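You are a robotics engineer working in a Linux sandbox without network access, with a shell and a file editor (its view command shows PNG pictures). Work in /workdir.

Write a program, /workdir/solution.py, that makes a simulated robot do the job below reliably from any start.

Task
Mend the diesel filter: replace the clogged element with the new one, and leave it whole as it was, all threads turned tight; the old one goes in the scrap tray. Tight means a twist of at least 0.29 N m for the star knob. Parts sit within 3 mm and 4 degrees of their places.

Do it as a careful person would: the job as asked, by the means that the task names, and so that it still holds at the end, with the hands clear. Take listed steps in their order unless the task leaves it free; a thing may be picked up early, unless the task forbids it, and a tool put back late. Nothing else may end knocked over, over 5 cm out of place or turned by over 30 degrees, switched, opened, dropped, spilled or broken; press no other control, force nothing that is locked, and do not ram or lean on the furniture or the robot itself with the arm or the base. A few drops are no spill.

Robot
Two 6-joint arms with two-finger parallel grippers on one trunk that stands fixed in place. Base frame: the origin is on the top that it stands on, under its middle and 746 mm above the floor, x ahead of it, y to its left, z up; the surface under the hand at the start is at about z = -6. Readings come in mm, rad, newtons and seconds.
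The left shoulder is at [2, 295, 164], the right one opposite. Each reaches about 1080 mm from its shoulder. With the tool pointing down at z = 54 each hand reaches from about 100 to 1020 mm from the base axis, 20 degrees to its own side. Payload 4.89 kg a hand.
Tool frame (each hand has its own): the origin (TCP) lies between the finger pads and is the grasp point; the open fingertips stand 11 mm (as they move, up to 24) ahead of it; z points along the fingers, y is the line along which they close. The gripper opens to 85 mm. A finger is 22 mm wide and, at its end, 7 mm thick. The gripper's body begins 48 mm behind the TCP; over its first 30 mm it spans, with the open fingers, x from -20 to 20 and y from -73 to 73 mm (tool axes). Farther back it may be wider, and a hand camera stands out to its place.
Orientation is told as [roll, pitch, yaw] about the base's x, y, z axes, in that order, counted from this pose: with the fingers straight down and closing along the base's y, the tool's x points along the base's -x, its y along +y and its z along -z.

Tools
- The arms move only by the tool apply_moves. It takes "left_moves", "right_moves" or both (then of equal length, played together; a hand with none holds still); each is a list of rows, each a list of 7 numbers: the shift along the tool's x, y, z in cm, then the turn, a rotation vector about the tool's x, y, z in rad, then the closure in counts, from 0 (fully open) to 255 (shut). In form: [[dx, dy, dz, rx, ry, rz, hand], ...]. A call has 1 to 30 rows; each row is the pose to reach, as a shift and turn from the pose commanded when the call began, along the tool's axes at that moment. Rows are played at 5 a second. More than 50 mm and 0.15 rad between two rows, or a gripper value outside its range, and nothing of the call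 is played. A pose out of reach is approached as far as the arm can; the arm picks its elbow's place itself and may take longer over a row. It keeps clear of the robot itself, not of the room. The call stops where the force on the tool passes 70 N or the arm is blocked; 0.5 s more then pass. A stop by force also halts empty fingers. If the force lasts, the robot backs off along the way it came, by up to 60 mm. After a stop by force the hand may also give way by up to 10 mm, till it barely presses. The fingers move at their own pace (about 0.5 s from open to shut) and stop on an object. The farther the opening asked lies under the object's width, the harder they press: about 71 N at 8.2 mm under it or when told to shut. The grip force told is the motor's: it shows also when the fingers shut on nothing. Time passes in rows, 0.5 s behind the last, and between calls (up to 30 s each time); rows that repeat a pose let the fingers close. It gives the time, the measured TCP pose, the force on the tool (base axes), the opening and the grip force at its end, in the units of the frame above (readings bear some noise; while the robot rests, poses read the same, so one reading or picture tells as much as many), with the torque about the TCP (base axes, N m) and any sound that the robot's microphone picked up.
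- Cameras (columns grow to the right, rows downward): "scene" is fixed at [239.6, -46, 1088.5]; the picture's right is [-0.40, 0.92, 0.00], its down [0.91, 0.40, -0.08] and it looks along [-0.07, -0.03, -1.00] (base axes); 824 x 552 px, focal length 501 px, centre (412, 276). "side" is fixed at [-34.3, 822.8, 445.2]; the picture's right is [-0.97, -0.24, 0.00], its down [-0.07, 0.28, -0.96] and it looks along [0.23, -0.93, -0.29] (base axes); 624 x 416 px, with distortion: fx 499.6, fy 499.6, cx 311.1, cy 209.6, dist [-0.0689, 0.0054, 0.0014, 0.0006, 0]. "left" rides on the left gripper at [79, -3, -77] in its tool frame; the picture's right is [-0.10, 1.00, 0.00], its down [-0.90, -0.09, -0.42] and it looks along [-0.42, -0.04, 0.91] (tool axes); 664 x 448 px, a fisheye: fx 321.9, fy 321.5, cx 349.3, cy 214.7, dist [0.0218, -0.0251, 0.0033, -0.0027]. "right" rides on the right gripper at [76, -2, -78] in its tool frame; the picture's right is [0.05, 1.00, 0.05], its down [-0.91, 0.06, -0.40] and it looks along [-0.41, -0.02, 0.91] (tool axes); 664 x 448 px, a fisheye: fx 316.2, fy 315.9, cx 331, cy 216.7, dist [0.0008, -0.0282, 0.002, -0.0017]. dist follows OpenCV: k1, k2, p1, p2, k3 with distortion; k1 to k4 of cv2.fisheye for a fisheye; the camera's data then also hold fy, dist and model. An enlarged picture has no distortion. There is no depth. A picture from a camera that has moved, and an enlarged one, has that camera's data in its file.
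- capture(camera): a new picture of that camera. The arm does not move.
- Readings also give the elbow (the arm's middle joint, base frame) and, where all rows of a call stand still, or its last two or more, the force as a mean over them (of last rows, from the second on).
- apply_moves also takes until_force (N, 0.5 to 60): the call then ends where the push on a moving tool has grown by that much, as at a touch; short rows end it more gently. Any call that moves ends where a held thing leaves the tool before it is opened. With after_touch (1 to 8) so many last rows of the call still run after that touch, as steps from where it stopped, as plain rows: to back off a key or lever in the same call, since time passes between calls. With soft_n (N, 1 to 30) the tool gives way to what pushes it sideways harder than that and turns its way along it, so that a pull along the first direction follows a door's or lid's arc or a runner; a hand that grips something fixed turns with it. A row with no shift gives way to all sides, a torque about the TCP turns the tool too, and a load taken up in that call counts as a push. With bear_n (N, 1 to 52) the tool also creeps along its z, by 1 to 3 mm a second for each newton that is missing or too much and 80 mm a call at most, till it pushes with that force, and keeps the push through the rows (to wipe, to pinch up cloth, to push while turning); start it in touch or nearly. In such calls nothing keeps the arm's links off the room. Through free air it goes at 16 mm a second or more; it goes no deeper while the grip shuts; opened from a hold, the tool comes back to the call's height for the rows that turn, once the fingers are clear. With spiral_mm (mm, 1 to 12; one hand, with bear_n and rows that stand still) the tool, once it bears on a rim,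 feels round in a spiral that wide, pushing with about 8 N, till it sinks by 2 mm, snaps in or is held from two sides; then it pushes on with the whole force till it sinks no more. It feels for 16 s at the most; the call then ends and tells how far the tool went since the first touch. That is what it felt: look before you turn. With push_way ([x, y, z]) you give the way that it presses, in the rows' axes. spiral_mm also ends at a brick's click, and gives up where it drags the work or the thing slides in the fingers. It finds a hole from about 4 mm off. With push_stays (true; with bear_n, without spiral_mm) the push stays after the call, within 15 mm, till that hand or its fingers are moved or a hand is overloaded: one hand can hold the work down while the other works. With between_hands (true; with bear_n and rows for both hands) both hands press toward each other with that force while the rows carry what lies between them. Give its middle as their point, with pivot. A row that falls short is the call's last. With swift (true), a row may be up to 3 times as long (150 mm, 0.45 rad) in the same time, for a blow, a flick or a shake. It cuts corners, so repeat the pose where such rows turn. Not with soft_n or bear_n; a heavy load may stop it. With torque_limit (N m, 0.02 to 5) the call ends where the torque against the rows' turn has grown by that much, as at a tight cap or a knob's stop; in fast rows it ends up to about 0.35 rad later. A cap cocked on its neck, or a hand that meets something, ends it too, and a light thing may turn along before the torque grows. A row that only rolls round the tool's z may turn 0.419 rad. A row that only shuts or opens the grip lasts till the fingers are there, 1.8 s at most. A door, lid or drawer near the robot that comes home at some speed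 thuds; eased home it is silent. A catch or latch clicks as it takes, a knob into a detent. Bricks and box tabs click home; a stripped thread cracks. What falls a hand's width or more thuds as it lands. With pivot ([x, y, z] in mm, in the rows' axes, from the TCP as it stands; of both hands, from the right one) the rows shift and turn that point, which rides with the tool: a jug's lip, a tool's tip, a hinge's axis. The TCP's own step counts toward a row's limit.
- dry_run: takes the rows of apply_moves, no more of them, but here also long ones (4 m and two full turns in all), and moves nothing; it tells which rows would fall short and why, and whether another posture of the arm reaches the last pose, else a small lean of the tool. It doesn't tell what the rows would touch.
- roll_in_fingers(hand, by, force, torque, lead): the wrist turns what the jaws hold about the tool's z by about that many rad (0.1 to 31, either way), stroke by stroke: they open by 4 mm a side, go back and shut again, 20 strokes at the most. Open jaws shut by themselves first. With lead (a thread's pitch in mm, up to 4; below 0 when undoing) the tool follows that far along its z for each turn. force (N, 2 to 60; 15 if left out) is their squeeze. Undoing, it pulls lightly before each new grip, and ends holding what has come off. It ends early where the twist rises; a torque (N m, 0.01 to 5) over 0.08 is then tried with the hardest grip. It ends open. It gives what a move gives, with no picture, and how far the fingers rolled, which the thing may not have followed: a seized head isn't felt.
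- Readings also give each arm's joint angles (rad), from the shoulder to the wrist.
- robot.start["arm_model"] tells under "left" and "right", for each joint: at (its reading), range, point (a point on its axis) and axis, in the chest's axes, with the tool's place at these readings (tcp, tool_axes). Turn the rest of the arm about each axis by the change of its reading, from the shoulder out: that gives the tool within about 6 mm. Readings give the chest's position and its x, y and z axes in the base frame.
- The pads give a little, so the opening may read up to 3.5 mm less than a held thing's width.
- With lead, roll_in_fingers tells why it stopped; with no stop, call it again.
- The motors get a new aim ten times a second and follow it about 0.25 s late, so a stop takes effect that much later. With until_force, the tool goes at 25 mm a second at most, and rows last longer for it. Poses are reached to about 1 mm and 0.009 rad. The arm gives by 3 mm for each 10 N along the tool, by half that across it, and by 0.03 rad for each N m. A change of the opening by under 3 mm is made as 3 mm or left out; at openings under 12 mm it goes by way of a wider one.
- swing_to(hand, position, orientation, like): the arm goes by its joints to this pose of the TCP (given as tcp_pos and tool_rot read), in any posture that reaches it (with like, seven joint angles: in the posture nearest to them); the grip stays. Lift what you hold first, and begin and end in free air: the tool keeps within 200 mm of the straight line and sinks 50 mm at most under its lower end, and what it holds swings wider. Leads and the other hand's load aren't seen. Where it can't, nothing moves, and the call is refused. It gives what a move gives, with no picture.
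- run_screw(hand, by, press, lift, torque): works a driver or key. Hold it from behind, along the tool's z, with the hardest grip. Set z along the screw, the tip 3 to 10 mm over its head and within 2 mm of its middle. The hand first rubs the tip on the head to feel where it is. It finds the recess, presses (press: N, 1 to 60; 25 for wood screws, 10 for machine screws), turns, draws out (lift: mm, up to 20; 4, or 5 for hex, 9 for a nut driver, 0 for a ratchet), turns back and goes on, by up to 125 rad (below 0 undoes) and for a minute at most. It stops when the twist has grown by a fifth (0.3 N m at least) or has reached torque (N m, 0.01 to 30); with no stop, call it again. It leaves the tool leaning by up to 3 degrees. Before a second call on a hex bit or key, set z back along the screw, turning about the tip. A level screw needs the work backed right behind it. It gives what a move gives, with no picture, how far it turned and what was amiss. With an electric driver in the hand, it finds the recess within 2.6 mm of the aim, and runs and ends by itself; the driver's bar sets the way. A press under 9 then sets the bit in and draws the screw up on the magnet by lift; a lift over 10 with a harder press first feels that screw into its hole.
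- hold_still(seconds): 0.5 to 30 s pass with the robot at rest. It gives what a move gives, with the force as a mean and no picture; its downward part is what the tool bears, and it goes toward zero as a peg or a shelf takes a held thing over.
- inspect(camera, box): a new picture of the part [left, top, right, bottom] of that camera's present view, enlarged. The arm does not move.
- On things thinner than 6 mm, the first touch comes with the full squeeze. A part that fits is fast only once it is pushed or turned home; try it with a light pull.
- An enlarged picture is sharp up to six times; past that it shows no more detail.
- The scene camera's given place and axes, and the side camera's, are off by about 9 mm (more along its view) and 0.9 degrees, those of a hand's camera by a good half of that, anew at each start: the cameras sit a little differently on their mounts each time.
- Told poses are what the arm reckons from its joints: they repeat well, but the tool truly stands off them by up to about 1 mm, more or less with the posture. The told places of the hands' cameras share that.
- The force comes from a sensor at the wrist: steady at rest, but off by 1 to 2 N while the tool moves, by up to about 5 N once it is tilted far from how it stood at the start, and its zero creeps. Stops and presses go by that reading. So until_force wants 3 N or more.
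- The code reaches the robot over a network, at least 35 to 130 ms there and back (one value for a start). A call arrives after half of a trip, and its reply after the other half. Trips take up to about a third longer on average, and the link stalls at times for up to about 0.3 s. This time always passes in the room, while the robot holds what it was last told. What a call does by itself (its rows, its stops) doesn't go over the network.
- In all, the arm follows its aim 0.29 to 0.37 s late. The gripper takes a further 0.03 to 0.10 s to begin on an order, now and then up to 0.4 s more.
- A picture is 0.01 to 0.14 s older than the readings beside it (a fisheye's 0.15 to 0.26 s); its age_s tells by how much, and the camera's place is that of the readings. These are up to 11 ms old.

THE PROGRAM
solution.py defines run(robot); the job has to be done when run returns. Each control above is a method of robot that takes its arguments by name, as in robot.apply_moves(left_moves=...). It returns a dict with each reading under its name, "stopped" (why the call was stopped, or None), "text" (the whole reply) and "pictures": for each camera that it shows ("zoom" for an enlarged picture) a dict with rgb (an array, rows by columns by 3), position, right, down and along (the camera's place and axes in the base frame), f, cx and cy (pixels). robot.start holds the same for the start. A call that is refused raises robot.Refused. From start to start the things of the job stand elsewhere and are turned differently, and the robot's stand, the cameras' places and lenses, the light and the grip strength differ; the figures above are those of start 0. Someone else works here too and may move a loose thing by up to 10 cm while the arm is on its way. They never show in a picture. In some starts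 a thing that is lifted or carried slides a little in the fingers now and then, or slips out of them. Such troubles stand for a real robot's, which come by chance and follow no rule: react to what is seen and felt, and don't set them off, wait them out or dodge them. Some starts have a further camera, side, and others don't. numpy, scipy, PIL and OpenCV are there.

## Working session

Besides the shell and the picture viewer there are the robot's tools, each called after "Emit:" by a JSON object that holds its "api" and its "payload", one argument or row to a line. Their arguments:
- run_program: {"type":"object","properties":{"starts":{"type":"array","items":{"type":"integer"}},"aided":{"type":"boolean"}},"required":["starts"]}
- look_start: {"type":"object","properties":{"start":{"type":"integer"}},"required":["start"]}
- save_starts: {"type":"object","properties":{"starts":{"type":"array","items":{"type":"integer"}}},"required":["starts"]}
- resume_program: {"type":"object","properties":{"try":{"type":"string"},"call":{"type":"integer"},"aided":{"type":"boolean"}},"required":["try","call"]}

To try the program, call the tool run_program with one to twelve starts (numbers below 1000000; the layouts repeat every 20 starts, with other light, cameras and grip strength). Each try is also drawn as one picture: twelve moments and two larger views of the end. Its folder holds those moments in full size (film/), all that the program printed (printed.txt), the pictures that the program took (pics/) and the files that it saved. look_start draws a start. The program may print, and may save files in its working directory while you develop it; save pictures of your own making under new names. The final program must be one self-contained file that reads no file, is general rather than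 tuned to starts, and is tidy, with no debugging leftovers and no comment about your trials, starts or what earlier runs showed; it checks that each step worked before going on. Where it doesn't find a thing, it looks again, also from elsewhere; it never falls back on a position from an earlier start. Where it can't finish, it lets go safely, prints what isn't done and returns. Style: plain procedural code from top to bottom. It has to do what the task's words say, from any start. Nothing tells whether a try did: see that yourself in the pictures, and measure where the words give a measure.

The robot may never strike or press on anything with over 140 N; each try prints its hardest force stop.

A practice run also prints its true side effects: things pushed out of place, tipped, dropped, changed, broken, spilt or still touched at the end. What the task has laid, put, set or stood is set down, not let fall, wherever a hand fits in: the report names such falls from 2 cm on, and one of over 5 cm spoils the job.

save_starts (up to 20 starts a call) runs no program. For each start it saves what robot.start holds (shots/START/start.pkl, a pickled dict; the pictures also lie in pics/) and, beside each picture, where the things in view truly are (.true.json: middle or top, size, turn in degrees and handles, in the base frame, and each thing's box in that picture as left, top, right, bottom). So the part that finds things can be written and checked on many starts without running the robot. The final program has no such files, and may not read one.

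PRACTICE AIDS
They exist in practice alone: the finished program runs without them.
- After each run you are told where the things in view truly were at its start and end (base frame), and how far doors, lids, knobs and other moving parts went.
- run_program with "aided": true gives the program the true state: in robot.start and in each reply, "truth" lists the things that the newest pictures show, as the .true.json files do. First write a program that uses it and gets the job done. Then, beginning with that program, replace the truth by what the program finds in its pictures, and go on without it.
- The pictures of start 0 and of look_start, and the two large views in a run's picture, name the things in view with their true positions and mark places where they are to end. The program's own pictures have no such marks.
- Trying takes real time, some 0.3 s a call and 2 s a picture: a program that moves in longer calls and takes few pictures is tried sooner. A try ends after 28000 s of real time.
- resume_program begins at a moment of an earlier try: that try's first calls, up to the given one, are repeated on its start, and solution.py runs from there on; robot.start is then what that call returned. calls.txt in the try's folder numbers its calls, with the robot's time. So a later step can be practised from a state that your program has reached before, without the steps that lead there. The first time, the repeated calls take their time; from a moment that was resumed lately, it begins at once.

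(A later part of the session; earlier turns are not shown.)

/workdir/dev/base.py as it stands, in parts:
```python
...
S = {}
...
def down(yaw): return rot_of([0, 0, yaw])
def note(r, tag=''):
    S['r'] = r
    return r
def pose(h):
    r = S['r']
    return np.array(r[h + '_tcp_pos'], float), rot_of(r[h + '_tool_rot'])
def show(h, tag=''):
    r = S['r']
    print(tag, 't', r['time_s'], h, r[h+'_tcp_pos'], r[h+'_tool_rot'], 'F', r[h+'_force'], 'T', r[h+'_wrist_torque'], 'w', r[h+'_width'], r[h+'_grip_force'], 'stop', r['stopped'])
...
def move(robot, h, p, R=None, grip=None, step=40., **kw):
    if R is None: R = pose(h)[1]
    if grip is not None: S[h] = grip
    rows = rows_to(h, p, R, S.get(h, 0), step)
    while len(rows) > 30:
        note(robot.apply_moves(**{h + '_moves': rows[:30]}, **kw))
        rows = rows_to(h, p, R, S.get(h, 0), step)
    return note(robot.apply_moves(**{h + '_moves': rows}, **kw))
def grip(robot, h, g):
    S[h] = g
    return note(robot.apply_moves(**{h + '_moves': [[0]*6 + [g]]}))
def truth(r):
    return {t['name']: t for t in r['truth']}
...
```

View /workdir/runs/002_start0/film.png

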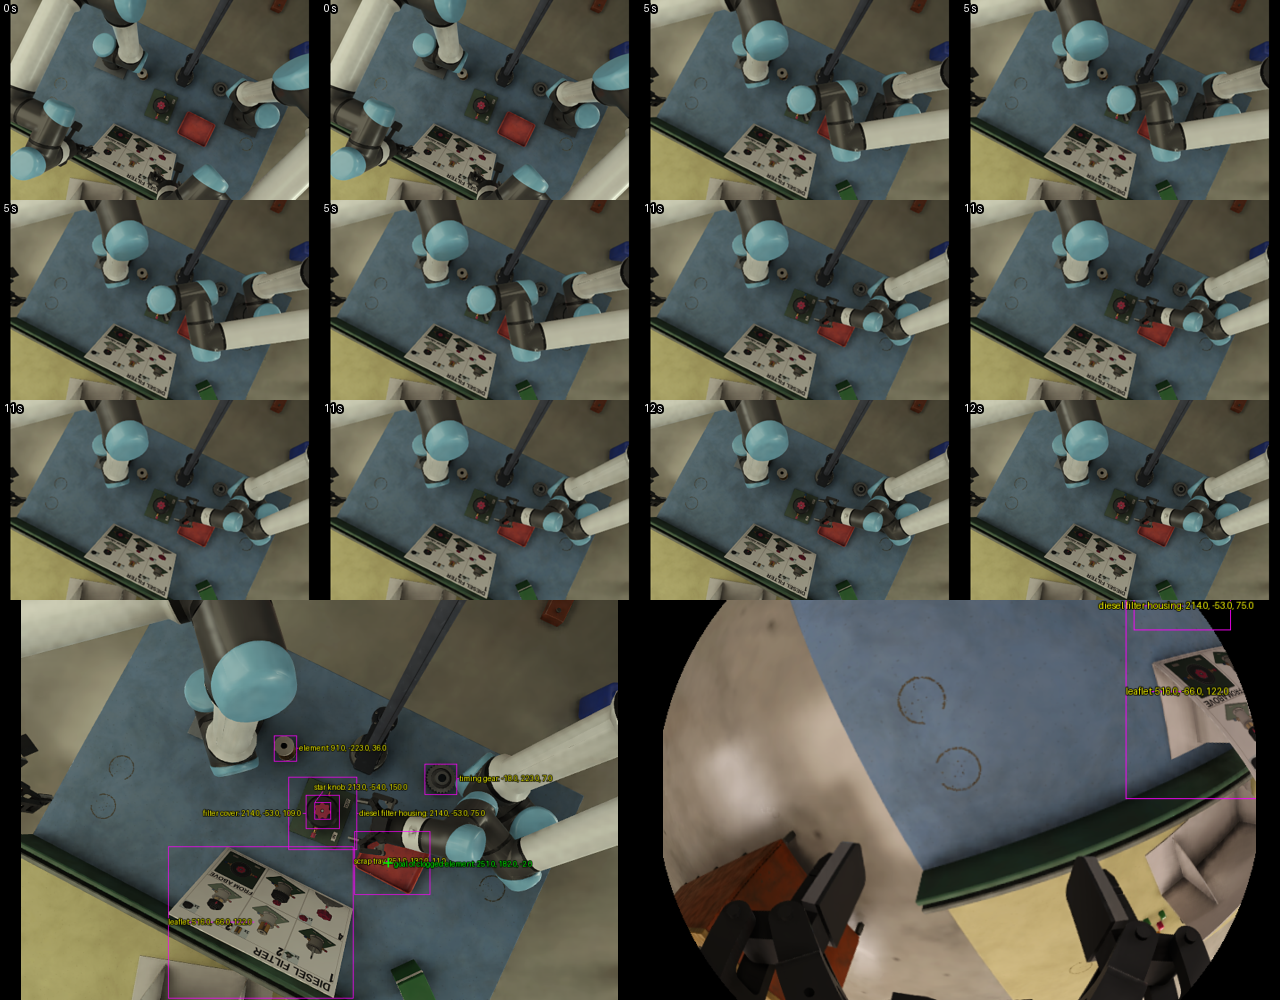

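```bash
cd /workdir; cat > dev/mont.py <<'EOF'
import sys
from PIL import Image, ImageDraw
out=sys.argv[1]; cols=int(sys.argv[2]); w=int(sys.argv[3]); fs=sys.argv[4:]
ims=[Image.open(f).convert('RGB') for f in fs]
ims=[i.resize((w,int(i.height*w/i.width)),Image.LANCZOS) for i in ims]
H=max(i.height for i in ims); rows=(len(ims)+cols-1)//cols
o=Image.new('RGB',(cols*w,rows*H))
for k,i in enumerate(ims):
    ImageDraw.Draw(i).text((2,2),'/'.join(fs[k].split('/')[-3:]).replace('pics/',''),fill=(255,255,0))
    o.paste(i,(k%cols*w,k//cols*H))
o.save(out)
EOF
P=runs/002_start0/pics; python3 dev/mont.py dev/a.png 3 560 $P/007_left.png $P/008_zoom.png $P/012_left.png $P/013_zoom.png $P/014_zoom.png $P/015_zoom.png
```

```text
(no output)
```

View /workdir/dev/a.png

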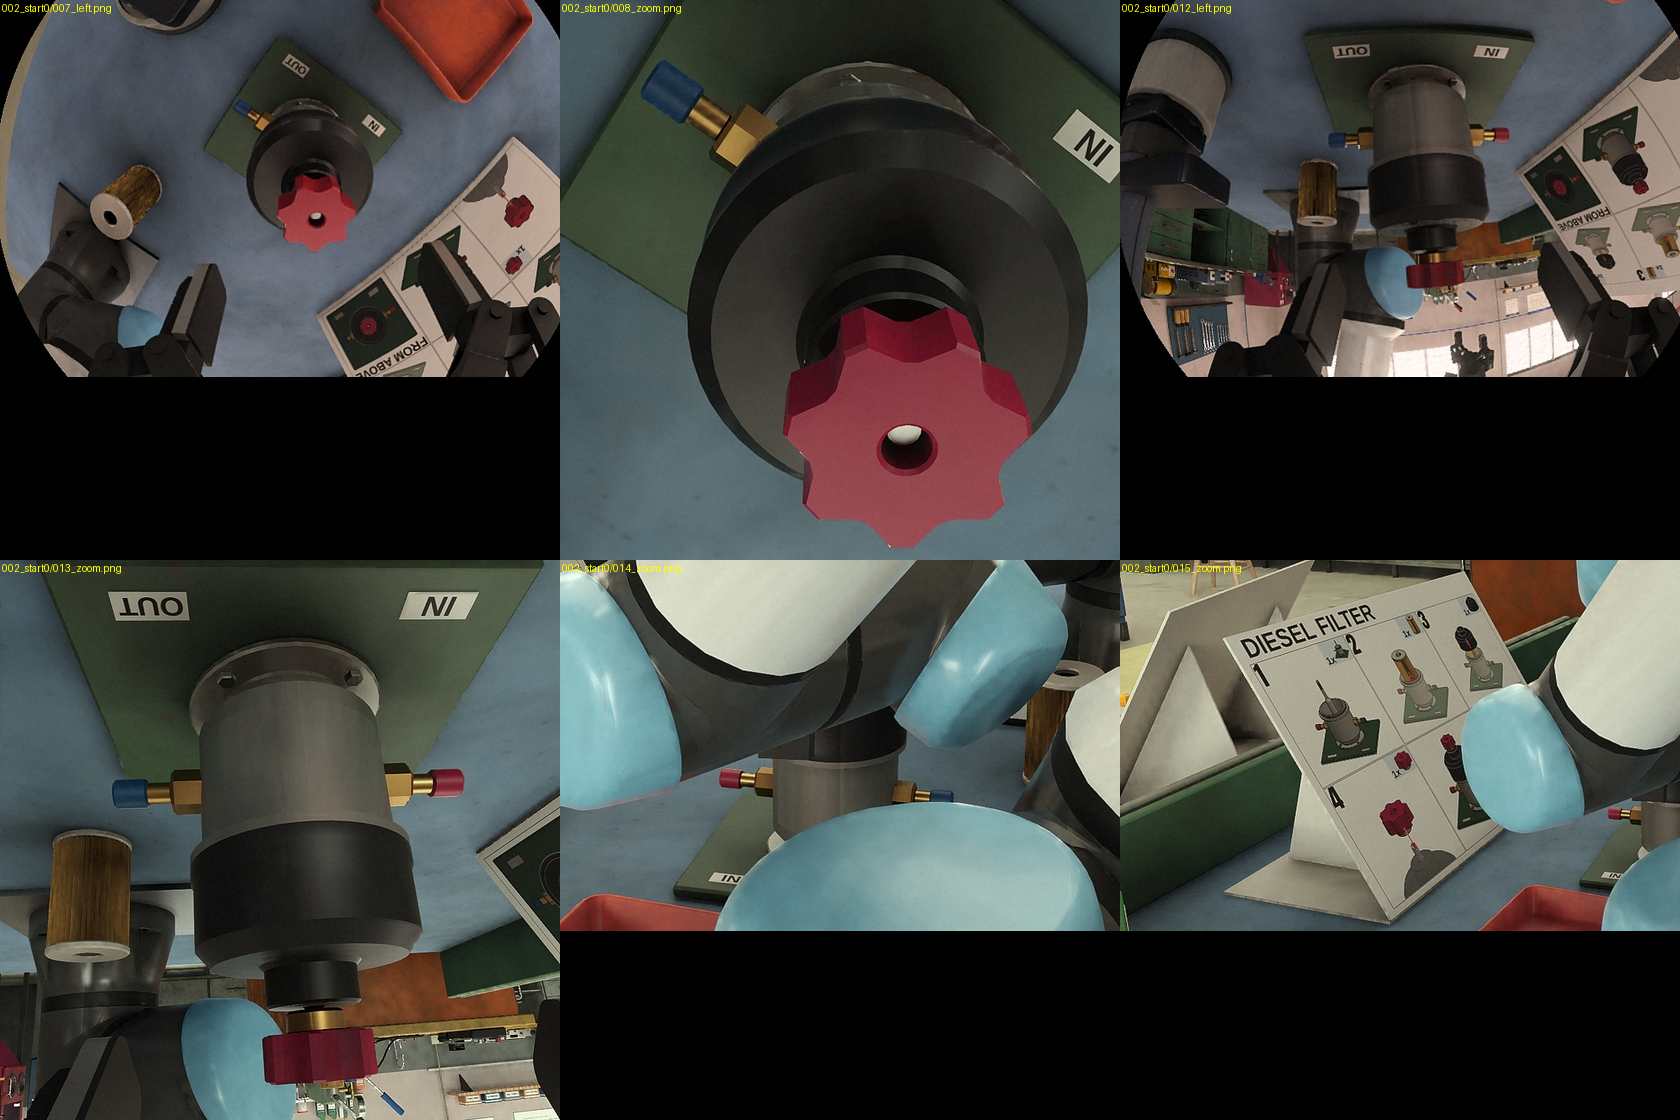

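```bash
cd /workdir; cat >> dev/base.py <<'EOF'
def extra(r):
    return ' | '.join(l for l in r['text'].split('\n') if not l.startswith(('left_','right_','chest','time_s')))
EOF
cat dev/base.py > solution.py; cat >> solution.py <<'EOF'

def tr(robot, cam='left'):
    r = robot.capture(camera=cam)
    print('   ', [(t['name'], t.get('centre'), t['yaw'], t.get('tilt'), t.get('foot_top_z')) for t in r['truth'] if any(w in t['name'] for w in ('knob','cover','housing','element')) and 'carton' not in t['name']])
    return truth(r)

def run(robot):
    note(robot.start)
    T = truth(robot.start)
    k = np.array(T['filter cover']['centre']); k[2] = T['star knob']['foot_top_z'][1]
    h = 'left'
    r = move(robot, 'right', [400, -600, 350], down(-0.5))
    r = move(robot, h, k + [0, 0, 150], down(-0.8))
    r = move(robot, h, k + [0, 0, 40], down(-0.8), 80); show(h)
    r = move(robot, h, k + [0, 0, 5], down(-0.8), step=10); show(h)
    r = move(robot, h, k + [0, 0, 5], down(-0.8), step=10); show(h)
    tr(robot)
    for i in range(8):
        r = note(robot.roll_in_fingers(hand=h, by=-6.28, force=25, lead=-1.5)); show(h); print(extra(r))
        tr(robot)
        if r['left_grip_force'] > 5: break
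    r = move(robot, h, pose(h)[0] + [0, 0, 30], until_force=10); show(h); print(extra(r))
    tr(robot)
EOF
```

```text
(no output)
```

Emit:
{"api": "run_program", "payload": {
  "starts": [0],
  "aided": true
}}

```text
start 0: the program ran to its end; ended at 179 s after 18 calls; force stops 0; side effects: none; picture: runs/003_start0/film.png
truly, at the start (base frame, mm): diesel filter housing middle [214.0, -53.0, 75.0], turned -177.0 degrees; element middle [91.0, -223.0, 36.0], turned 20.0 degrees; filter cover middle [214.0, -53.0, 109.0], turned -177.0 degrees; star knob middle [213.0, -54.0, 150.0], turned -124.0 degrees; scrap top [251.0, 182.0, -2.0], turned -93.0 degrees; leaflet middle [516.0, -66.0, 122.0], turned -92.0 degrees; diesel element carton middle [542.0, 360.0, 46.0], turned 138.0 degrees; scrap tray middle [251.0, 182.0, 11.0], turned -93.0 degrees
truly, at the end (base frame, mm): diesel filter housing middle [213.0, -52.0, 75.0], turned -178.0 degrees; element middle [91.0, -223.0, 36.0], turned 20.0 degrees; filter cover middle [213.0, -52.0, 109.0], turned -178.0 degrees; star knob middle [214.0, -52.0, 155.0], turned 17.0 degrees; scrap top [251.0, 182.0, -2.0], turned -93.0 degrees; scrap tray middle [251.0, 182.0, 11.0], turned -93.0 degrees; leaflet middle [516.0, -66.0, 122.0], turned -92.0 degrees; timing gear middle [-18.0, 223.0, 7.0], turned -102.0 degrees
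housing', [214.0, -53.0, 75.0], -178.0, 0, [-6.0, 155.0]), ('element', [91.0, -223.0, 36.0], 20.0, 0, [-6.0, 79.0]), ('filter cover', [214.0, -53.0, 109.0], -178.0, 0, [81.0, 137.0]), ('star knob', [213.0, -53.0, 151.0], -124.0, 0, [139.0, 163.0])]
 t 87.6 left [213.0, -53.2, 170.9] [0.014, 0.011, -0.822] F [0.1, 0.7, -0.1] T [-0.1, 0.01, 0.0] w 58.2 0.1 stop None
fingers rolled: -6.283 | strokes: 4
    [('diesel filter housing', [214.0, -52.0, 75.0], -178.0, 0, [-6.0, 155.0]), ('element', [91.0, -223.0, 36.0], 20.0, 0, [-6.0, 79.0]), ('filter cover', [214.0, -52.0, 109.0], -178.0, 0, [81.0, 137.0]), ('star knob', [213.0, -53.0, 152.0], -125.0, 0, [140.0, 164.0])]
 t 127.7 left [212.7, -53.0, 172.4] [0.019, 0.021, -0.827] F [0.3, 0.6, 0.4] T [-0.08, 0.04, 0.0] w 58.2 0.0 stop None
fingers rolled: -6.283 | strokes: 4
    [('diesel filter housing', [214.0, -52.0, 75.0], -178.0, 0, [-6.0, 155.0]), ('element', [91.0, -223.0, 36.0], 20.0, 0, [-6.0, 79.0]), ('filter cover', [214.0, -52.0, 109.0], -178.0, 0, [81.0, 137.0]), ('star knob', [213.0, -53.0, 154.0], -125.0, 0, [142.0, 166.0])]
 t 167.8 left [212.7, -52.4, 173.8] [0.005, 0.023, -0.825] F [-0.1, 0.1, 0.1] T [-0.02, -0.02, 0.0] w 58.2 0.0 stop None
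fingers rolled: -6.283 | strokes: 4
    [('diesel filter housing', [213.0, -52.0, 75.0], -178.0, 0, [-6.0, 155.0]), ('element', [91.0, -223.0, 36.0], 20.0, 0, [-6.0, 79.0]), ('filter cover', [213.0, -52.0, 109.0], -178.0, 0, [81.0, 137.0]), ('star knob', [213.0, -53.0, 155.0], -124.0, 0, [143.0, 167.0])]
 t 177.1 left [212.5, -53.1, 179.6] [0.009, -0.021, 1.616] F [0.4, 0.8, 0.3] T [-0.12, 0.05, -0.01] w 39.7 70.2 stop it has come off its thread and is still held
fingers rolled: -2.443 | strokes: 2 | stopped: it has come off its thread and is still held
    [('diesel filter housing', [213.0, -52.0, 75.0], -178.0, 0, [-6.0, 155.0]), ('element', [91.0, -223.0, 36.0], 20.0, 0, [-6.0, 79.0]), ('filter cover', [213.0, -52.0, 109.0], -178.0, 0, [81.0, 137.0]), ('star knob', [214.0, -52.0, 161.0], 16.0, 2, [148.0, 173.0])]
 t 179.2 left [212.6, -53.0, 209.8] [0.009, -0.021, 1.616] F [-0.1, 0.2, 0.0] T [-0.02, -0.02, 0.0] w 58.2 0.0 stop None
left joints allow a turn about the tool's z of: [5.585, -0.349]
    [('diesel filter housing', [213.0, -52.0, 75.0], -178.0, 0, [-6.0, 155.0]), ('element', [91.0, -223.0, 36.0], 20.0, 0, [-6.0, 79.0]), ('filter cover', [213.0, -52.0, 109.0], -178.0, 0, [81.0, 137.0]), ('star knob', [214.0, -52.0, 155.0], 17.0, 0, [143.0, 167.0])]
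```

```bash
cd /workdir; cat $(ls -d runs/* | tail -1)/printed.txt
```

```text
 t 6.4 left [214.2, -53.0, 201.8] [-0.002, 0.0, -0.798] F [0.7, 0.4, 0.3] T [-0.05, 0.1, 0.02] w 58.2 0.1 stop None
 t 8.0 left [214.2, -53.3, 167.3] [-0.002, 0.0, -0.798] F [0.4, -0.2, -0.1] T [0.03, 0.05, 0.02] w 58.2 0.1 stop None
 t 9.0 left [214.2, -53.4, 167.2] [-0.002, 0.0, -0.806] F [0.5, 0.0, -0.4] T [0.01, 0.08, 0.03] w 58.2 0.1 stop None
    [('diesel filter housing', [214.0, -53.0, 75.0], -177.0, 0, [-6.0, 155.0]), ('element', [91.0, -223.0, 36.0], 20.0, 0, [-6.0, 79.0]), ('filter cover', [214.0, -53.0, 109.0], -177.0, 0, [81.0, 137.0]), ('star knob', [213.0, -54.0, 150.0], -124.0, 0, [138.0, 162.0])]
 t 48.0 left [212.8, -52.7, 169.0] [0.005, 0.002, -0.812] F [0.4, 0.2, 0.5] T [-0.04, 0.06, 0.0] w 58.2 0.0 stop None
fingers rolled: -6.283 | strokes: 4
    [('diesel filter housing', [214.0, -53.0, 75.0], -178.0, 0, [-6.0, 155.0]), ('element', [91.0, -223.0, 36.0], 20.0, 0, [-6.0, 79.0]), ('filter cover', [214.0, -53.0, 109.0], -178.0, 0, [81.0, 137.0]), ('star knob', [213.0, -53.0, 151.0], -124.0, 0, [139.0, 163.0])]
 t 87.6 left [213.0, -53.2, 170.9] [0.014, 0.011, -0.822] F [0.1, 0.7, -0.1] T [-0.1, 0.01, 0.0] w 58.2 0.1 stop None
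fingers rolled: -6.283 | strokes: 4
    [('diesel filter housing', [214.0, -52.0, 75.0], -178.0, 0, [-6.0, 155.0]), ('element', [91.0, -223.0, 36.0], 20.0, 0, [-6.0, 79.0]), ('filter cover', [214.0, -52.0, 109.0], -178.0, 0, [81.0, 137.0]), ('star knob', [213.0, -53.0, 152.0], -125.0, 0, [140.0, 164.0])]
 t 127.7 left [212.7, -53.0, 172.4] [0.019, 0.021, -0.827] F [0.3, 0.6, 0.4] T [-0.08, 0.04, 0.0] w 58.2 0.0 stop None
fingers rolled: -6.283 | strokes: 4
    [('diesel filter housing', [214.0, -52.0, 75.0], -178.0, 0, [-6.0, 155.0]), ('element', [91.0, -223.0, 36.0], 20.0, 0, [-6.0, 79.0]), ('filter cover', [214.0, -52.0, 109.0], -178.0, 0, [81.0, 137.0]), ('star knob', [213.0, -53.0, 154.0], -125.0, 0, [142.0, 166.0])]
 t 167.8 left [212.7, -52.4, 173.8] [0.005, 0.023, -0.825] F [-0.1, 0.1, 0.1] T [-0.02, -0.02, 0.0] w 58.2 0.0 stop None
fingers rolled: -6.283 | strokes: 4
    [('diesel filter housing', [213.0, -52.0, 75.0], -178.0, 0, [-6.0, 155.0]), ('element', [91.0, -223.0, 36.0], 20.0, 0, [-6.0, 79.0]), ('filter cover', [213.0, -52.0, 109.0], -178.0, 0, [81.0, 137.0]), ('star knob', [213.0, -53.0, 155.0], -124.0, 0, [143.0, 167.0])]
 t 177.1 left [212.5, -53.1, 179.6] [0.009, -0.021, 1.616] F [0.4, 0.8, 0.3] T [-0.12, 0.05, -0.01] w 39.7 70.2 stop it has come off its thread and is still held
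fingers rolled: -2.443 | strokes: 2 | stopped: it has come off its thread and is still held
    [('diesel filter housing', [213.0, -52.0, 75.0], -178.0, 0, [-6.0, 155.0]), ('element', [91.0, -223.0, 36.0], 20.0, 0, [-6.0, 79.0]), ('filter cover', [213.0, -52.0, 109.0], -178.0, 0, [81.0, 137.0]), ('star knob', [214.0, -52.0, 161.0], 16.0, 2, [148.0, 173.0])]
 t 179.2 left [212.6, -53.0, 209.8] [0.009, -0.021, 1.616] F [-0.1, 0.2, 0.0] T [-0.02, -0.02, 0.0] w 58.2 0.0 stop None
left joints allow a turn about the tool's z of: [5.585, -0.349]
    [('diesel filter housing', [213.0, -52.0, 75.0], -178.0, 0, [-6.0, 155.0]), ('element', [91.0, -223.0, 36.0], 20.0, 0, [-6.0, 79.0]), ('filter cover', [213.0, -52.0, 109.0], -178.0, 0, [81.0, 137.0]), ('star knob', [214.0, -52.0, 155.0], 17.0, 0, [143.0, 167.0])]
```

```bash
cd /workdir; cat runs/003_start0/calls.txt | tail -5; cat >> dev/base.py <<'EOF'
def tr(robot, cam='left'):
    r = robot.capture(camera=cam)
    print('   ', [(t['name'][-12:], t.get('centre'), t['yaw'], t.get('tilt'), t.get('foot_top_z')) for t in r['truth'] if any(w in t['name'] for w in ('knob','cover','housing','element')) and 'carton' not in t['name']])
    return truth(r)
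EOF
cat dev/base.py > solution.py; cat >> solution.py <<'EOF'

def run(robot):
    note(robot.start)
    h = 'left'; S[h] = 255
    Y = down(-0.8)
    def mv(p, g=None, **kw):
        r = move(robot, h, p, Y, g, **kw); show(h); 
        if r['stopped']: print(extra(r))
    def weigh():
        r = note(robot.hold_still(seconds=1)); show(h, 'weigh')
    r = move(robot, h, pose(h)[0] + [0, 0, 30], until_force=10); show(h); print(extra(r))
    mv([213, -52, 220]); weigh(); tr(robot)
    mv([330, -230, 220]); mv([330, -230, 50]); mv([330, -230, 10], until_force=4)
    grip(robot, h, 60); mv([330, -230, 90]); weigh(); tr(robot)
    mv([330, -230, 220]); mv([213, -52, 220]); tr(robot); robot.inspect(camera=h, box=[250, 100, 450, 300])
    mv([213, -52, 170]); mv([213, -52, 147], until_force=6); grip(robot, h, 255); show(h); tr(robot)
    mv([213, -52, 180], until_force=30); mv([213, -52, 250]); weigh(); tr(robot)
    mv([230, -300, 250]); mv([230, -300, 90]); mv([230, -300, 40], until_force=4)
    grip(robot, h, 0); mv([230, -300, 130]); tr(robot)
    mv([230, -300, 220]); mv([213, -52, 220]); T = tr(robot); robot.inspect(camera=h, box=[250, 100, 450, 300])
    print(T)
    top = [t for n, t in T.items() if 'clogged' in n][0]['foot_top_z'][1]
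    mv([213, -52, 160]); mv([213, -52, top + 1], until_force=6); grip(robot, h, 110); show(h); tr(robot)
    mv([213, -52, 150], until_force=30); mv([213, -52, 270]); weigh(); tr(robot)
    mv([251, 182, 270]); mv([251, 182, 120]); mv([251, 182, 60], until_force=4)
    grip(robot, h, 0); mv([251, 182, 220]); tr(robot)
    mv([213, -52, 220]); tr(robot); robot.inspect(camera=h, box=[250, 100, 450, 300])
    mv([268, -108, 220]); tr(robot); robot.inspect(camera=h, box=[250, 0, 450, 200])
EOF
```

```text
14 167.9 s capture
15 177.1 s roll_in_fingers
16 177.2 s capture
17 179.2 s apply_moves
18 179.3 s capture
```

Emit:
{"api": "resume_program", "payload": {
  "try": "003_start0",
  "call": 15,
  "aided": true
}}

```text
start 0: the program ran to its end; ended at 245 s after 53 calls; force stops 2, the hardest at 100 N; side effects: df cover was dropped, not set down; picture: runs/004_start0/film.png
truly, at the start (base frame, mm): diesel filter housing middle [214.0, -53.0, 75.0], turned -177.0 degrees; element middle [91.0, -223.0, 36.0], turned 20.0 degrees; filter cover middle [214.0, -53.0, 109.0], turned -177.0 degrees; star knob middle [213.0, -54.0, 150.0], turned -124.0 degrees; scrap top [251.0, 182.0, -2.0], turned -93.0 degrees; leaflet middle [516.0, -66.0, 122.0], turned -92.0 degrees; diesel element carton middle [542.0, 360.0, 46.0], turned 138.0 degrees; scrap tray middle [251.0, 182.0, 11.0], turned -93.0 degrees
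truly, at the end (base frame, mm): diesel filter housing middle [213.0, -52.0, 75.0], turned -178.0 degrees; element middle [91.0, -223.0, 36.0], turned 20.0 degrees; filter cover middle [240.0, -208.0, 22.0], turned 178.0 degrees; star knob middle [331.0, -231.0, 6.0], turned -115.0 degrees; clogged element middle [252.0, 183.0, 40.0], turned -178.0 degrees; scrap top [251.0, 182.0, -2.0], turned -93.0 degrees; leaflet middle [516.0, -66.0, 122.0], turned -92.0 degrees; scrap tray middle [251.0, 182.0, 11.0], turned -93.0 degrees
 stop None
    [('lter housing', [213.0, -52.0, 75.0], -178.0, 0, [-6.0, 155.0]), ('element', [91.0, -223.0, 36.0], 20.0, 0, [-6.0, 79.0]), ('filter cover', [240.0, -208.0, 22.0], 178.0, 0, [-6.0, 50.0]), ('star knob', [331.0, -231.0, 6.0], -115.0, 0, [-6.0, 18.0]), ('gged element', [214.0, -52.0, 226.0], -179.0, 1, [184.0, 269.0])]
 t 233.5 left [249.7, 181.8, 269.5] [0.0, -0.005, -0.799] F [0.3, -0.7, -0.6] T [0.1, 0.04, 0.0] w 54.4 41.5 stop None
 t 235.1 left [250.6, 182.6, 120.5] [-0.002, 0.002, -0.799] F [-0.1, 0.4, -0.4] T [-0.06, -0.01, 0.01] w 54.4 41.5 stop None
 t 237.7 left [251.4, 182.5, 84.2] [-0.002, 0.002, -0.797] F [0.3, 0.0, 1.3] T [-0.03, -0.01, 0.01] w 54.4 41.3 stop stopped in row 2 (left hand): the force on the tool changed by as much as was asked; the commanded pose now lies on the row's line, as far along as the tool got
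left joints allow a turn about the tool's z of: [2.618, -3.316] | hardest press of base, trunk or arm so far: 86 N | stops so far: 2, the hardest at 100 N | stopped in row 2 (left hand): the force on the tool changed by as much as was asked; the commanded pose now lies on the row's line, as far along as the tool got
 t 240.5 left [250.7, 181.7, 220.6] [-0.002, 0.0, -0.797] F [0.0, 0.1, -0.7] T [-0.01, 0.01, -0.01] w 85.1 0.0 stop None
    [('lter housing', [213.0, -52.0, 75.0], -178.0, 0, [-6.0, 155.0]), ('element', [91.0, -223.0, 36.0], 20.0, 0, [-6.0, 79.0]), ('filter cover', [240.0, -208.0, 22.0], 178.0, 0, [-6.0, 50.0]), ('star knob', [331.0, -231.0, 6.0], -115.0, 0, [-6.0, 18.0]), ('gged element', [252.0, 183.0, 40.0], -178.0, 0, [-2.0, 83.0])]
 t 242.6 left [211.5, -52.4, 218.2] [0.005, 0.004, -0.806] F [-0.4, 0.4, 0.3] T [-0.07, -0.04, 0.0] w 85.1 0.0 stop None
    [('lter housing', [213.0, -52.0, 75.0], -178.0, 0, [-6.0, 155.0]), ('element', [91.0, -223.0, 36.0], 20.0, 0, [-6.0, 79.0]), ('filter cover', [240.0, -208.0, 22.0], 178.0, 0, [-6.0, 50.0]), ('star knob', [331.0, -231.0, 6.0], -115.0, 0, [-6.0, 18.0]), ('gged element', [252.0, 183.0, 40.0], -178.0, 0, [-2.0, 83.0])]
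 t 244.3 left [268.6, -107.3, 220.6] [0.0, -0.002, -0.797] F [0.2, 0.0, 0.4] T [-0.01, 0.03, 0.01] w 85.1 0.1 stop None
    [('lter housing', [213.0, -52.0, 75.0], -178.0, 0, [-6.0, 155.0]), ('element', [91.0, -223.0, 36.0], 20.0, 0, [-6.0, 79.0]), ('filter cover', [240.0, -208.0, 22.0], 178.0, 0, [-6.0, 50.0]), ('star knob', [331.0, -231.0, 6.0], -115.0, 0, [-6.0, 18.0]), ('gged element', [252.0, 183.0, 40.0], -178.0, 0, [-2.0, 83.0])]
```

```bash
cd /workdir; D=$(ls -d runs/* | tail -1); cut -c1-420 $D/printed.txt | head -36; ls $D/pics/*.png
```

```text
 t 179.1 left [212.5, -53.0, 209.5] [0.009, -0.021, 1.616] F [0.3, 0.2, -0.7] T [-0.02, 0.04, -0.01] w 39.7 69.8 stop None
left joints allow a turn about the tool's z of: [5.585, -0.349]
 t 183.5 left [213.4, -52.1, 220.2] [0.0, 0.003, -0.8] F [0.5, -0.2, -0.3] T [0.01, 0.07, -0.01] w 39.7 70.7 stop None
weigh t 185.1 left [213.3, -52.1, 220.0] [0.0, 0.003, -0.8] F [0.2, 0.0, -0.4] T [-0.01, 0.03, -0.01] w 39.7 70.0 stop None
    [('lter housing', [213.0, -52.0, 75.0], -178.0, 0, [-6.0, 155.0]), ('element', [91.0, -223.0, 36.0], 20.0, 0, [-6.0, 79.0]), ('filter cover', [213.0, -52.0, 109.0], -178.0, 0, [81.0, 137.0]), ('star knob', [213.0, -53.0, 201.0], -122.0, 1, [189.0, 213.0])]
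 t 187.3 left [329.5, -230.6, 220.9] [-0.002, 0.0, -0.799] F [0.3, 0.7, 0.1] T [-0.12, 0.04, 0.0] w 39.7 70.1 stop None
 t 189.1 left [330.6, -230.1, 50.3] [-0.002, -0.002, -0.799] F [0.6, 0.1, 0.1] T [-0.02, 0.08, 0.02] w 39.0 68.1 stop None
 t 191.1 left [330.9, -229.7, 25.2] [0.004, -0.004, -0.805] F [0.3, 0.1, 1.7] T [-0.05, 0.01, 0.0] w 39.0 67.3 stop stopped in row 2 (left hand): the force on the tool changed by as much as was asked; the commanded pose now lies on the row's line, as far along as the tool got
left joints allow a turn about the tool's z of: [3.142, -2.793] | stopped in row 2 (left hand): the force on the tool changed by as much as was asked; the commanded pose now lies on the row's line, as far along as the tool got
 t 193.5 left [329.7, -230.0, 89.9] [0.0, 0.002, -0.798] F [0.3, 0.1, -0.6] T [-0.01, 0.05, -0.02] w 64.6 0.1 stop None
weigh t 195.2 left [329.7, -230.1, 90.2] [0.0, 0.002, -0.8] F [0.4, 0.2, -0.5] T [-0.03, 0.04, -0.01] w 64.6 0.0 stop None
    [('lter housing', [213.0, -52.0, 75.0], -178.0, 0, [-6.0, 155.0]), ('element', [91.0, -223.0, 36.0], 20.0, 0, [-6.0, 79.0]), ('filter cover', [213.0, -52.0, 109.0], -178.0, 0, [81.0, 137.0]), ('star knob', [331.0, -231.0, 6.0], -115.0, 0, [-6.0, 18.0])]
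 t 196.9 left [329.7, -230.1, 219.3] [0.0, 0.002, -0.8] F [0.3, 0.8, -0.4] T [-0.11, 0.05, 0.0] w 64.6 0.0 stop None
 t 199.1 left [212.8, -52.1, 219.6] [-0.002, -0.003, -0.799] F [0.3, 0.6, 0.6] T [-0.08, 0.02, -0.01] w 64.6 0.1 stop None
    [('lter housing', [213.0, -52.0, 75.0], -178.0, 0, [-6.0, 155.0]), ('element', [91.0, -223.0, 36.0], 20.0, 0, [-6.0, 79.0]), ('filter cover', [213.0, -52.0, 109.0], -178.0, 0, [81.0, 137.0]), ('star knob', [331.0, -231.0, 6.0], -115.0, 0, [-6.0, 18.0])]
 t 200.7 left [213.0, -52.2, 170.1] [0.0, 0.0, -0.799] F [0.6, -0.2, 0.4] T [0.03, 0.08, 0.01] w 64.6 0.0 stop None
 t 202.4 left [213.0, -51.0, 147.1] [0.0, 0.0, -0.799] F [0.3, 0.6, 0.6] T [-0.09, 0.05, 0.01] w 64.6 0.1 stop None
 t 203.8 left [212.8, -51.2, 147.4] [-0.003, 0.0, -0.799] F [0.4, 0.8, 0.4] T [-0.07, 0.08, 0.01] w 34.9 70.5 stop None
    [('lter housing', [213.0, -52.0, 75.0], -178.0, 0, [-6.0, 155.0]), ('element', [91.0, -223.0, 36.0], 20.0, 0, [-6.0, 79.0]), ('filter cover', [214.0, -52.0, 109.0], -178.0, 0, [81.0, 137.0]), ('star knob', [331.0, -231.0, 6.0], -115.0, 0, [-6.0, 18.0])]
 t 206.0 left [212.6, -51.8, 179.9] [0.003, -0.002, -0.799] F [-2.6, 0.3, -1.8] T [-0.05, 0.13, -0.01] w 34.9 70.2 stop None
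 t 207.2 left [213.6, -52.8, 249.9] [0.003, 0.0, -0.799] F [0.2, 0.5, -1.4] T [-0.08, 0.03, -0.02] w 34.9 70.8 stop None
weigh t 208.9 left [213.7, -52.9, 249.9] [0.003, 0.0, -0.799] F [0.0, 0.6, -1.8] T [-0.09, 0.0, -0.01] w 34.9 70.6 stop None
    [('lter housing', [213.0, -52.0, 75.0], -178.0, 0, [-6.0, 155.0]), ('element', [91.0, -223.0, 36.0], 20.0, 0, [-6.0, 79.0]), ('filter cover', [215.0, -53.0, 211.0], -178.0, 0, [183.0, 240.0]), ('star knob', [331.0, -231.0, 6.0], -115.0, 0, [-6.0, 18.0]), ('gged element', [213.0, -52.0, 70.0], -178.0, 0, [28.0, 113.0])]
 t 210.8 left [223.5, -210.6, 249.9] [0.003, 0.0, -0.799] F [0.0, 0.4, -1.1] T [-0.08, 0.01, 0.0] w 34.9 70.7 stop None
 t 211.8 left [226.6, -215.0, 237.2] [0.009, 0.005, -0.806] F [5.9, 13.3, 6.1] T [0.16, 0.0, -0.19] w 34.9 71.3 stop None
 t 212.8 left [226.5, -215.2, 237.1] [0.007, 0.004, -0.806] F [6.0, 12.9, 5.6] T [0.12, 0.0, -0.18] w 34.9 70.5 stop None
 t 216.2 left [232.3, -216.4, 234.8] [-0.044, -0.021, -0.831] F [5.6, 7.5, 1.9] T [-0.26, 0.14, -0.1] w 85.1 0.1 stop stopped in row 3 (left hand): the force on the tool passed its limit at 89 N (the readings are from after the stop) (hand on the other arm); the commanded pose is now the measured one
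left joints allow a turn about the tool's z of: [2.094, -0.873] | the right upper arm leant on something, up to 65 N | hardest press of base, trunk or arm so far: 45 N | stops so far: 1, the hardest at 89 N | stopped in row 3 (left hand): the force on the tool passed its limit at 89 N (the readings are from after the stop) (hand on the other arm); the commanded pose is now the measured one
    [('lter housing', [213.0, -52.0, 75.0], -178.0, 0, [-6.0, 155.0]), ('element', [91.0, -223.0, 36.0], 20.0, 0, [-6.0, 79.0]), ('filter cover', [240.0, -208.0, 22.0], 178.0, 0, [-6.0, 50.0]), ('star knob', [331.0, -231.0, 6.0], -115.0, 0, [-6.0, 18.0]), ('gged element', [213.0, -52.0, 70.0], -178.0, 0, [28.0, 113.0])]
 t 217.5 left [239.8, -236.1, 243.0] [-0.075, -0.028, -0.848] F [6.0, 0.8, 3.5] T [-0.11, 0.06, 0.18] w 84.8 0.0 stop stopped in row 3 (left hand): the force on the tool passed its limit at 100 N (the readings are from after the stop) (hand on the other arm); the commanded pose is now the measured one
left joints allow a turn about the tool's z of: [2.094, -0.698] | the right upper arm leant on something, up to 88 N | hardest press of base, trunk or arm so far: 86 N | stops so far: 2, the hardest at 100 N | stopped in row 3 (left hand): the force on the tool passed its limit at 100 N (the readings are from after the stop) (hand on the other arm); the commanded pose is now the measured one
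 t 219.3 left [210.3, -50.2, 221.0] [0.024, 0.005, -0.798] F [0.8, 0.2, 0.4] T [-0.01, 0.1, 0.01] w 85.1 0.0 stop None
    [('lter housing', [213.0, -52.0, 75.0], -178.0, 0, [-6.0, 155.0]), ('element', [91.0, -223.0, 36.0], 20.0, 0, [-6.0, 79.0]), ('filter cover', [240.0, -208.0, 22.0], 178.0, 0, [-6.0, 50.0]), ('star knob', [331.0, -231.0, 6.0], -115.0, 0, [-6.0, 18.0]), ('gged element', [213.0, -52.0, 70.0], -178.0, 0, [28.0, 113.0])]
{'diesel filter housing': {'name': 'diesel filter housing', 'centre': [213.0, -52.0, 75.0], 'size': [169.0, 149.0, 161.0], 'yaw': -178.0, 'tilt': 0, 'foot_top_z': [-6.0, 155.0]}, 'element': {'name': 'element', 'centre': [91.0, -223.0, 36.0], 'size': [56.0, 56.0, 85.0], 'yaw': 20.0, 'tilt': 0, 'foot_top_z': [-6.0, 79.0]}, 'filter cover': {'name': 'filter cover', 'centre': [240.0, -208.0, 22.0], 'size': [89.0, 89.0, 56
 t 220.8 left [213.4, -51.8, 160.4] [0.004, 0.0, -0.799] F [0.3, 0.2, 0.8] T [-0.04, 0.05, 0.02] w 85.1 0.0 stop None
 t 223.4 left [212.9, -52.2, 114.0] [0.004, 0.0, -0.798] F [0.0, 0.4, 0.7] T [-0.06, -0.01, 0.01] w 85.1 0.1 stop None
runs/004_start0/pics/026_left.png
runs/004_start0/pics/034_left.png
runs/004_start0/pics/038_left.png
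runs/004_start0/pics/039_zoom.png
runs/004_start0/pics/043_left.png
runs/004_start0/pics/047_left.png
runs/004_start0/pics/054_left.png
runs/004_start0/pics/057_left.png
runs/004_start0/pics/058_zoom.png
runs/004_start0/pics/063_left.png
runs/004_start0/pics/067_left.png
runs/004_start0/pics/074_left.png
runs/004_start0/pics/076_left.png
runs/004_start0/pics/077_zoom.png
runs/004_start0/pics/079_left.png
runs/004_start0/pics/080_zoom.png
```

```bash
cd /workdir; P=runs/004_start0/pics; python3 dev/mont.py dev/a.png 3 560 $P/026_left.png $P/034_left.png $P/038_left.png $P/047_left.png $P/057_left.png $P/067_left.png $P/074_left.png $P/076_left.png $P/079_left.png;  python3 dev/mont.py dev/b.png 4 420 $P/039_zoom.png $P/058_zoom.png $P/077_zoom.png $P/080_zoom.png
```

```text
(no output)
```

View /workdir/dev/a.png

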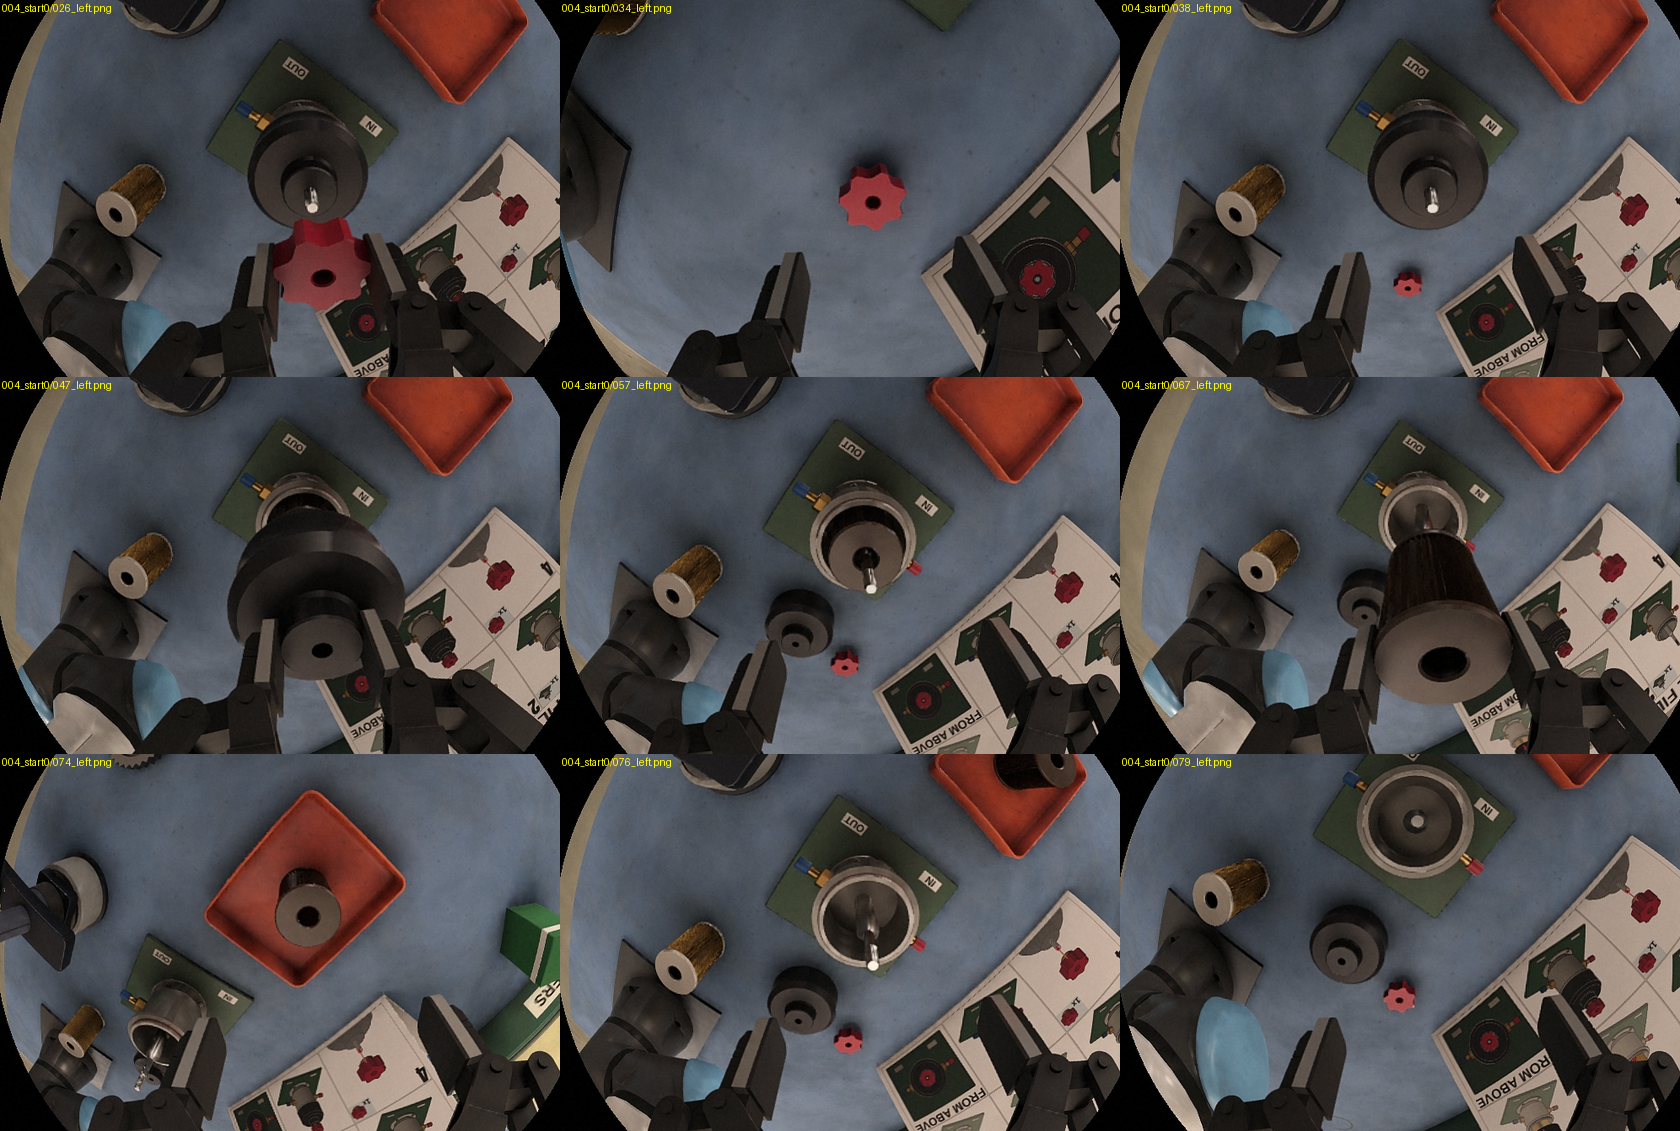

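View /workdir/dev/b.png

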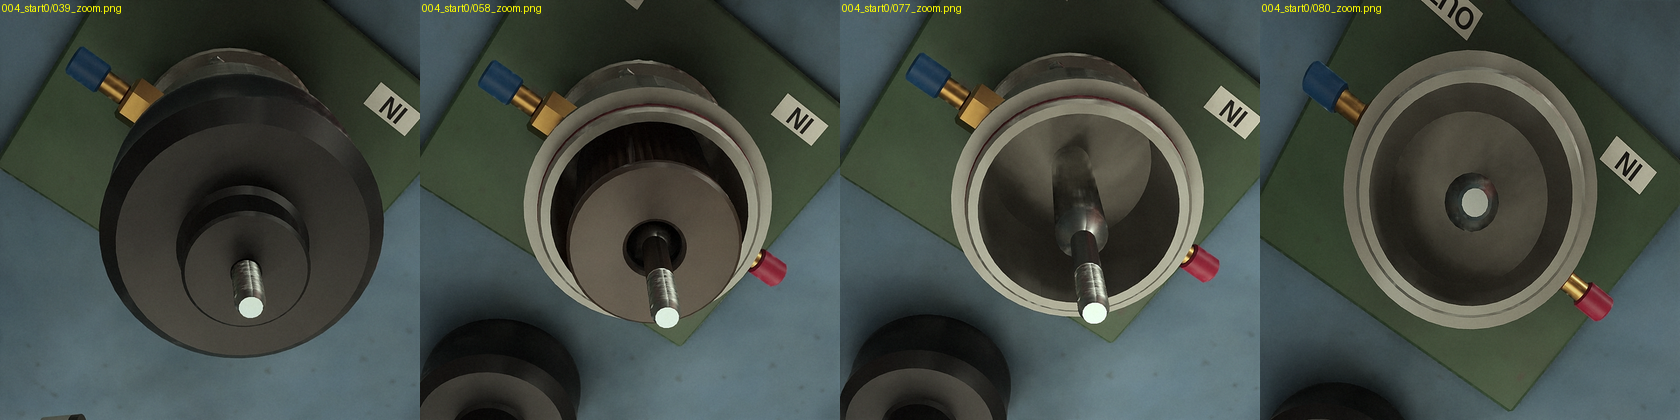

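```bash
cd /workdir; tail -2 runs/004_start0/calls.txt; cat dev/base.py > solution.py; cat >> solution.py <<'EOF'

def run(robot):
    note(robot.hold_still(seconds=0.5))
    h = 'left'; S[h] = 0
    Y = down(-0.8)
    def mv(p, g=None, **kw):
        r = move(robot, h, p, Y, g, **kw); show(h); 
    def weigh():
        r = note(robot.hold_still(seconds=1)); show(h, 'weigh')
    for th in (-1.3, -1.8, -2.3, -2.7):
        p = np.array([60, -420, 350]) + 480 * np.array([np.cos(th), np.sin(th), 0]) + 138 * np.array([-np.sin(th), np.cos(th), 0])
        r = move(robot, 'right', p, down(th)); show('right'); print(r['right_joint angles'])
    mv([200, -100, 260]); mv([91, -223, 260]); mv([91, -223, 130]); tr(robot); mv([91, -223, 80], until_force=6)
    grip(robot, h, 110); show(h); tr(robot)
    mv([91, -223, 260]); mv([213.3, -52.3, 260]); tr(robot); mv([213.3, -52.3, 105], until_force=6); tr(robot)
    grip(robot, h, 0); mv([213.3, -52.3, 220]); tr(robot)
    mv([240, -208, 220], 60); mv([240, -208, 100]); tr(robot); mv([240, -208, 60], until_force=6); grip(robot, h, 255); show(h); tr(robot)
    mv([240, -208, 240]); mv([213.3, -52.3, 240]); T = tr(robot)
    off = (np.array(T['filter cover']['centre']) - pose(h)[0]) * [1, 1, 0]; print(off)
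    mv([213.3, -52.3, 140] - off, until_force=5); tr(robot)
    for f in (10, 20, 30):
        r = note(robot.apply_moves(left_moves=[[0]*6+[255]]*8, bear_n=f)); show(h); print(extra(r)); tr(robot)
    grip(robot, h, 60); mv([213.3, -52.3, 220]); tr(robot)
    mv([331, -231, 220]); mv([331, -231, 60]); mv([331, -231, 23], until_force=6); grip(robot, h, 255); show(h); tr(robot)
    mv([331, -231, 200]); mv([213.3, -52.3, 200]); T = tr(robot)
    off = (np.array(T['star knob']['centre']) - pose(h)[0]) * [1, 1, 0]; print(off)
    mv([213.3, -52.3, 160] - off, until_force=4); tr(robot)
    for i in range(8):
        r = note(robot.roll_in_fingers(hand=h, by=6.28, force=25, lead=1.25, torque=0.4)); show(h); print(extra(r))
        tr(robot)
        if r['stopped']: break
EOF
```

```text
67 244.4 s capture
68 244.6 s inspect
```

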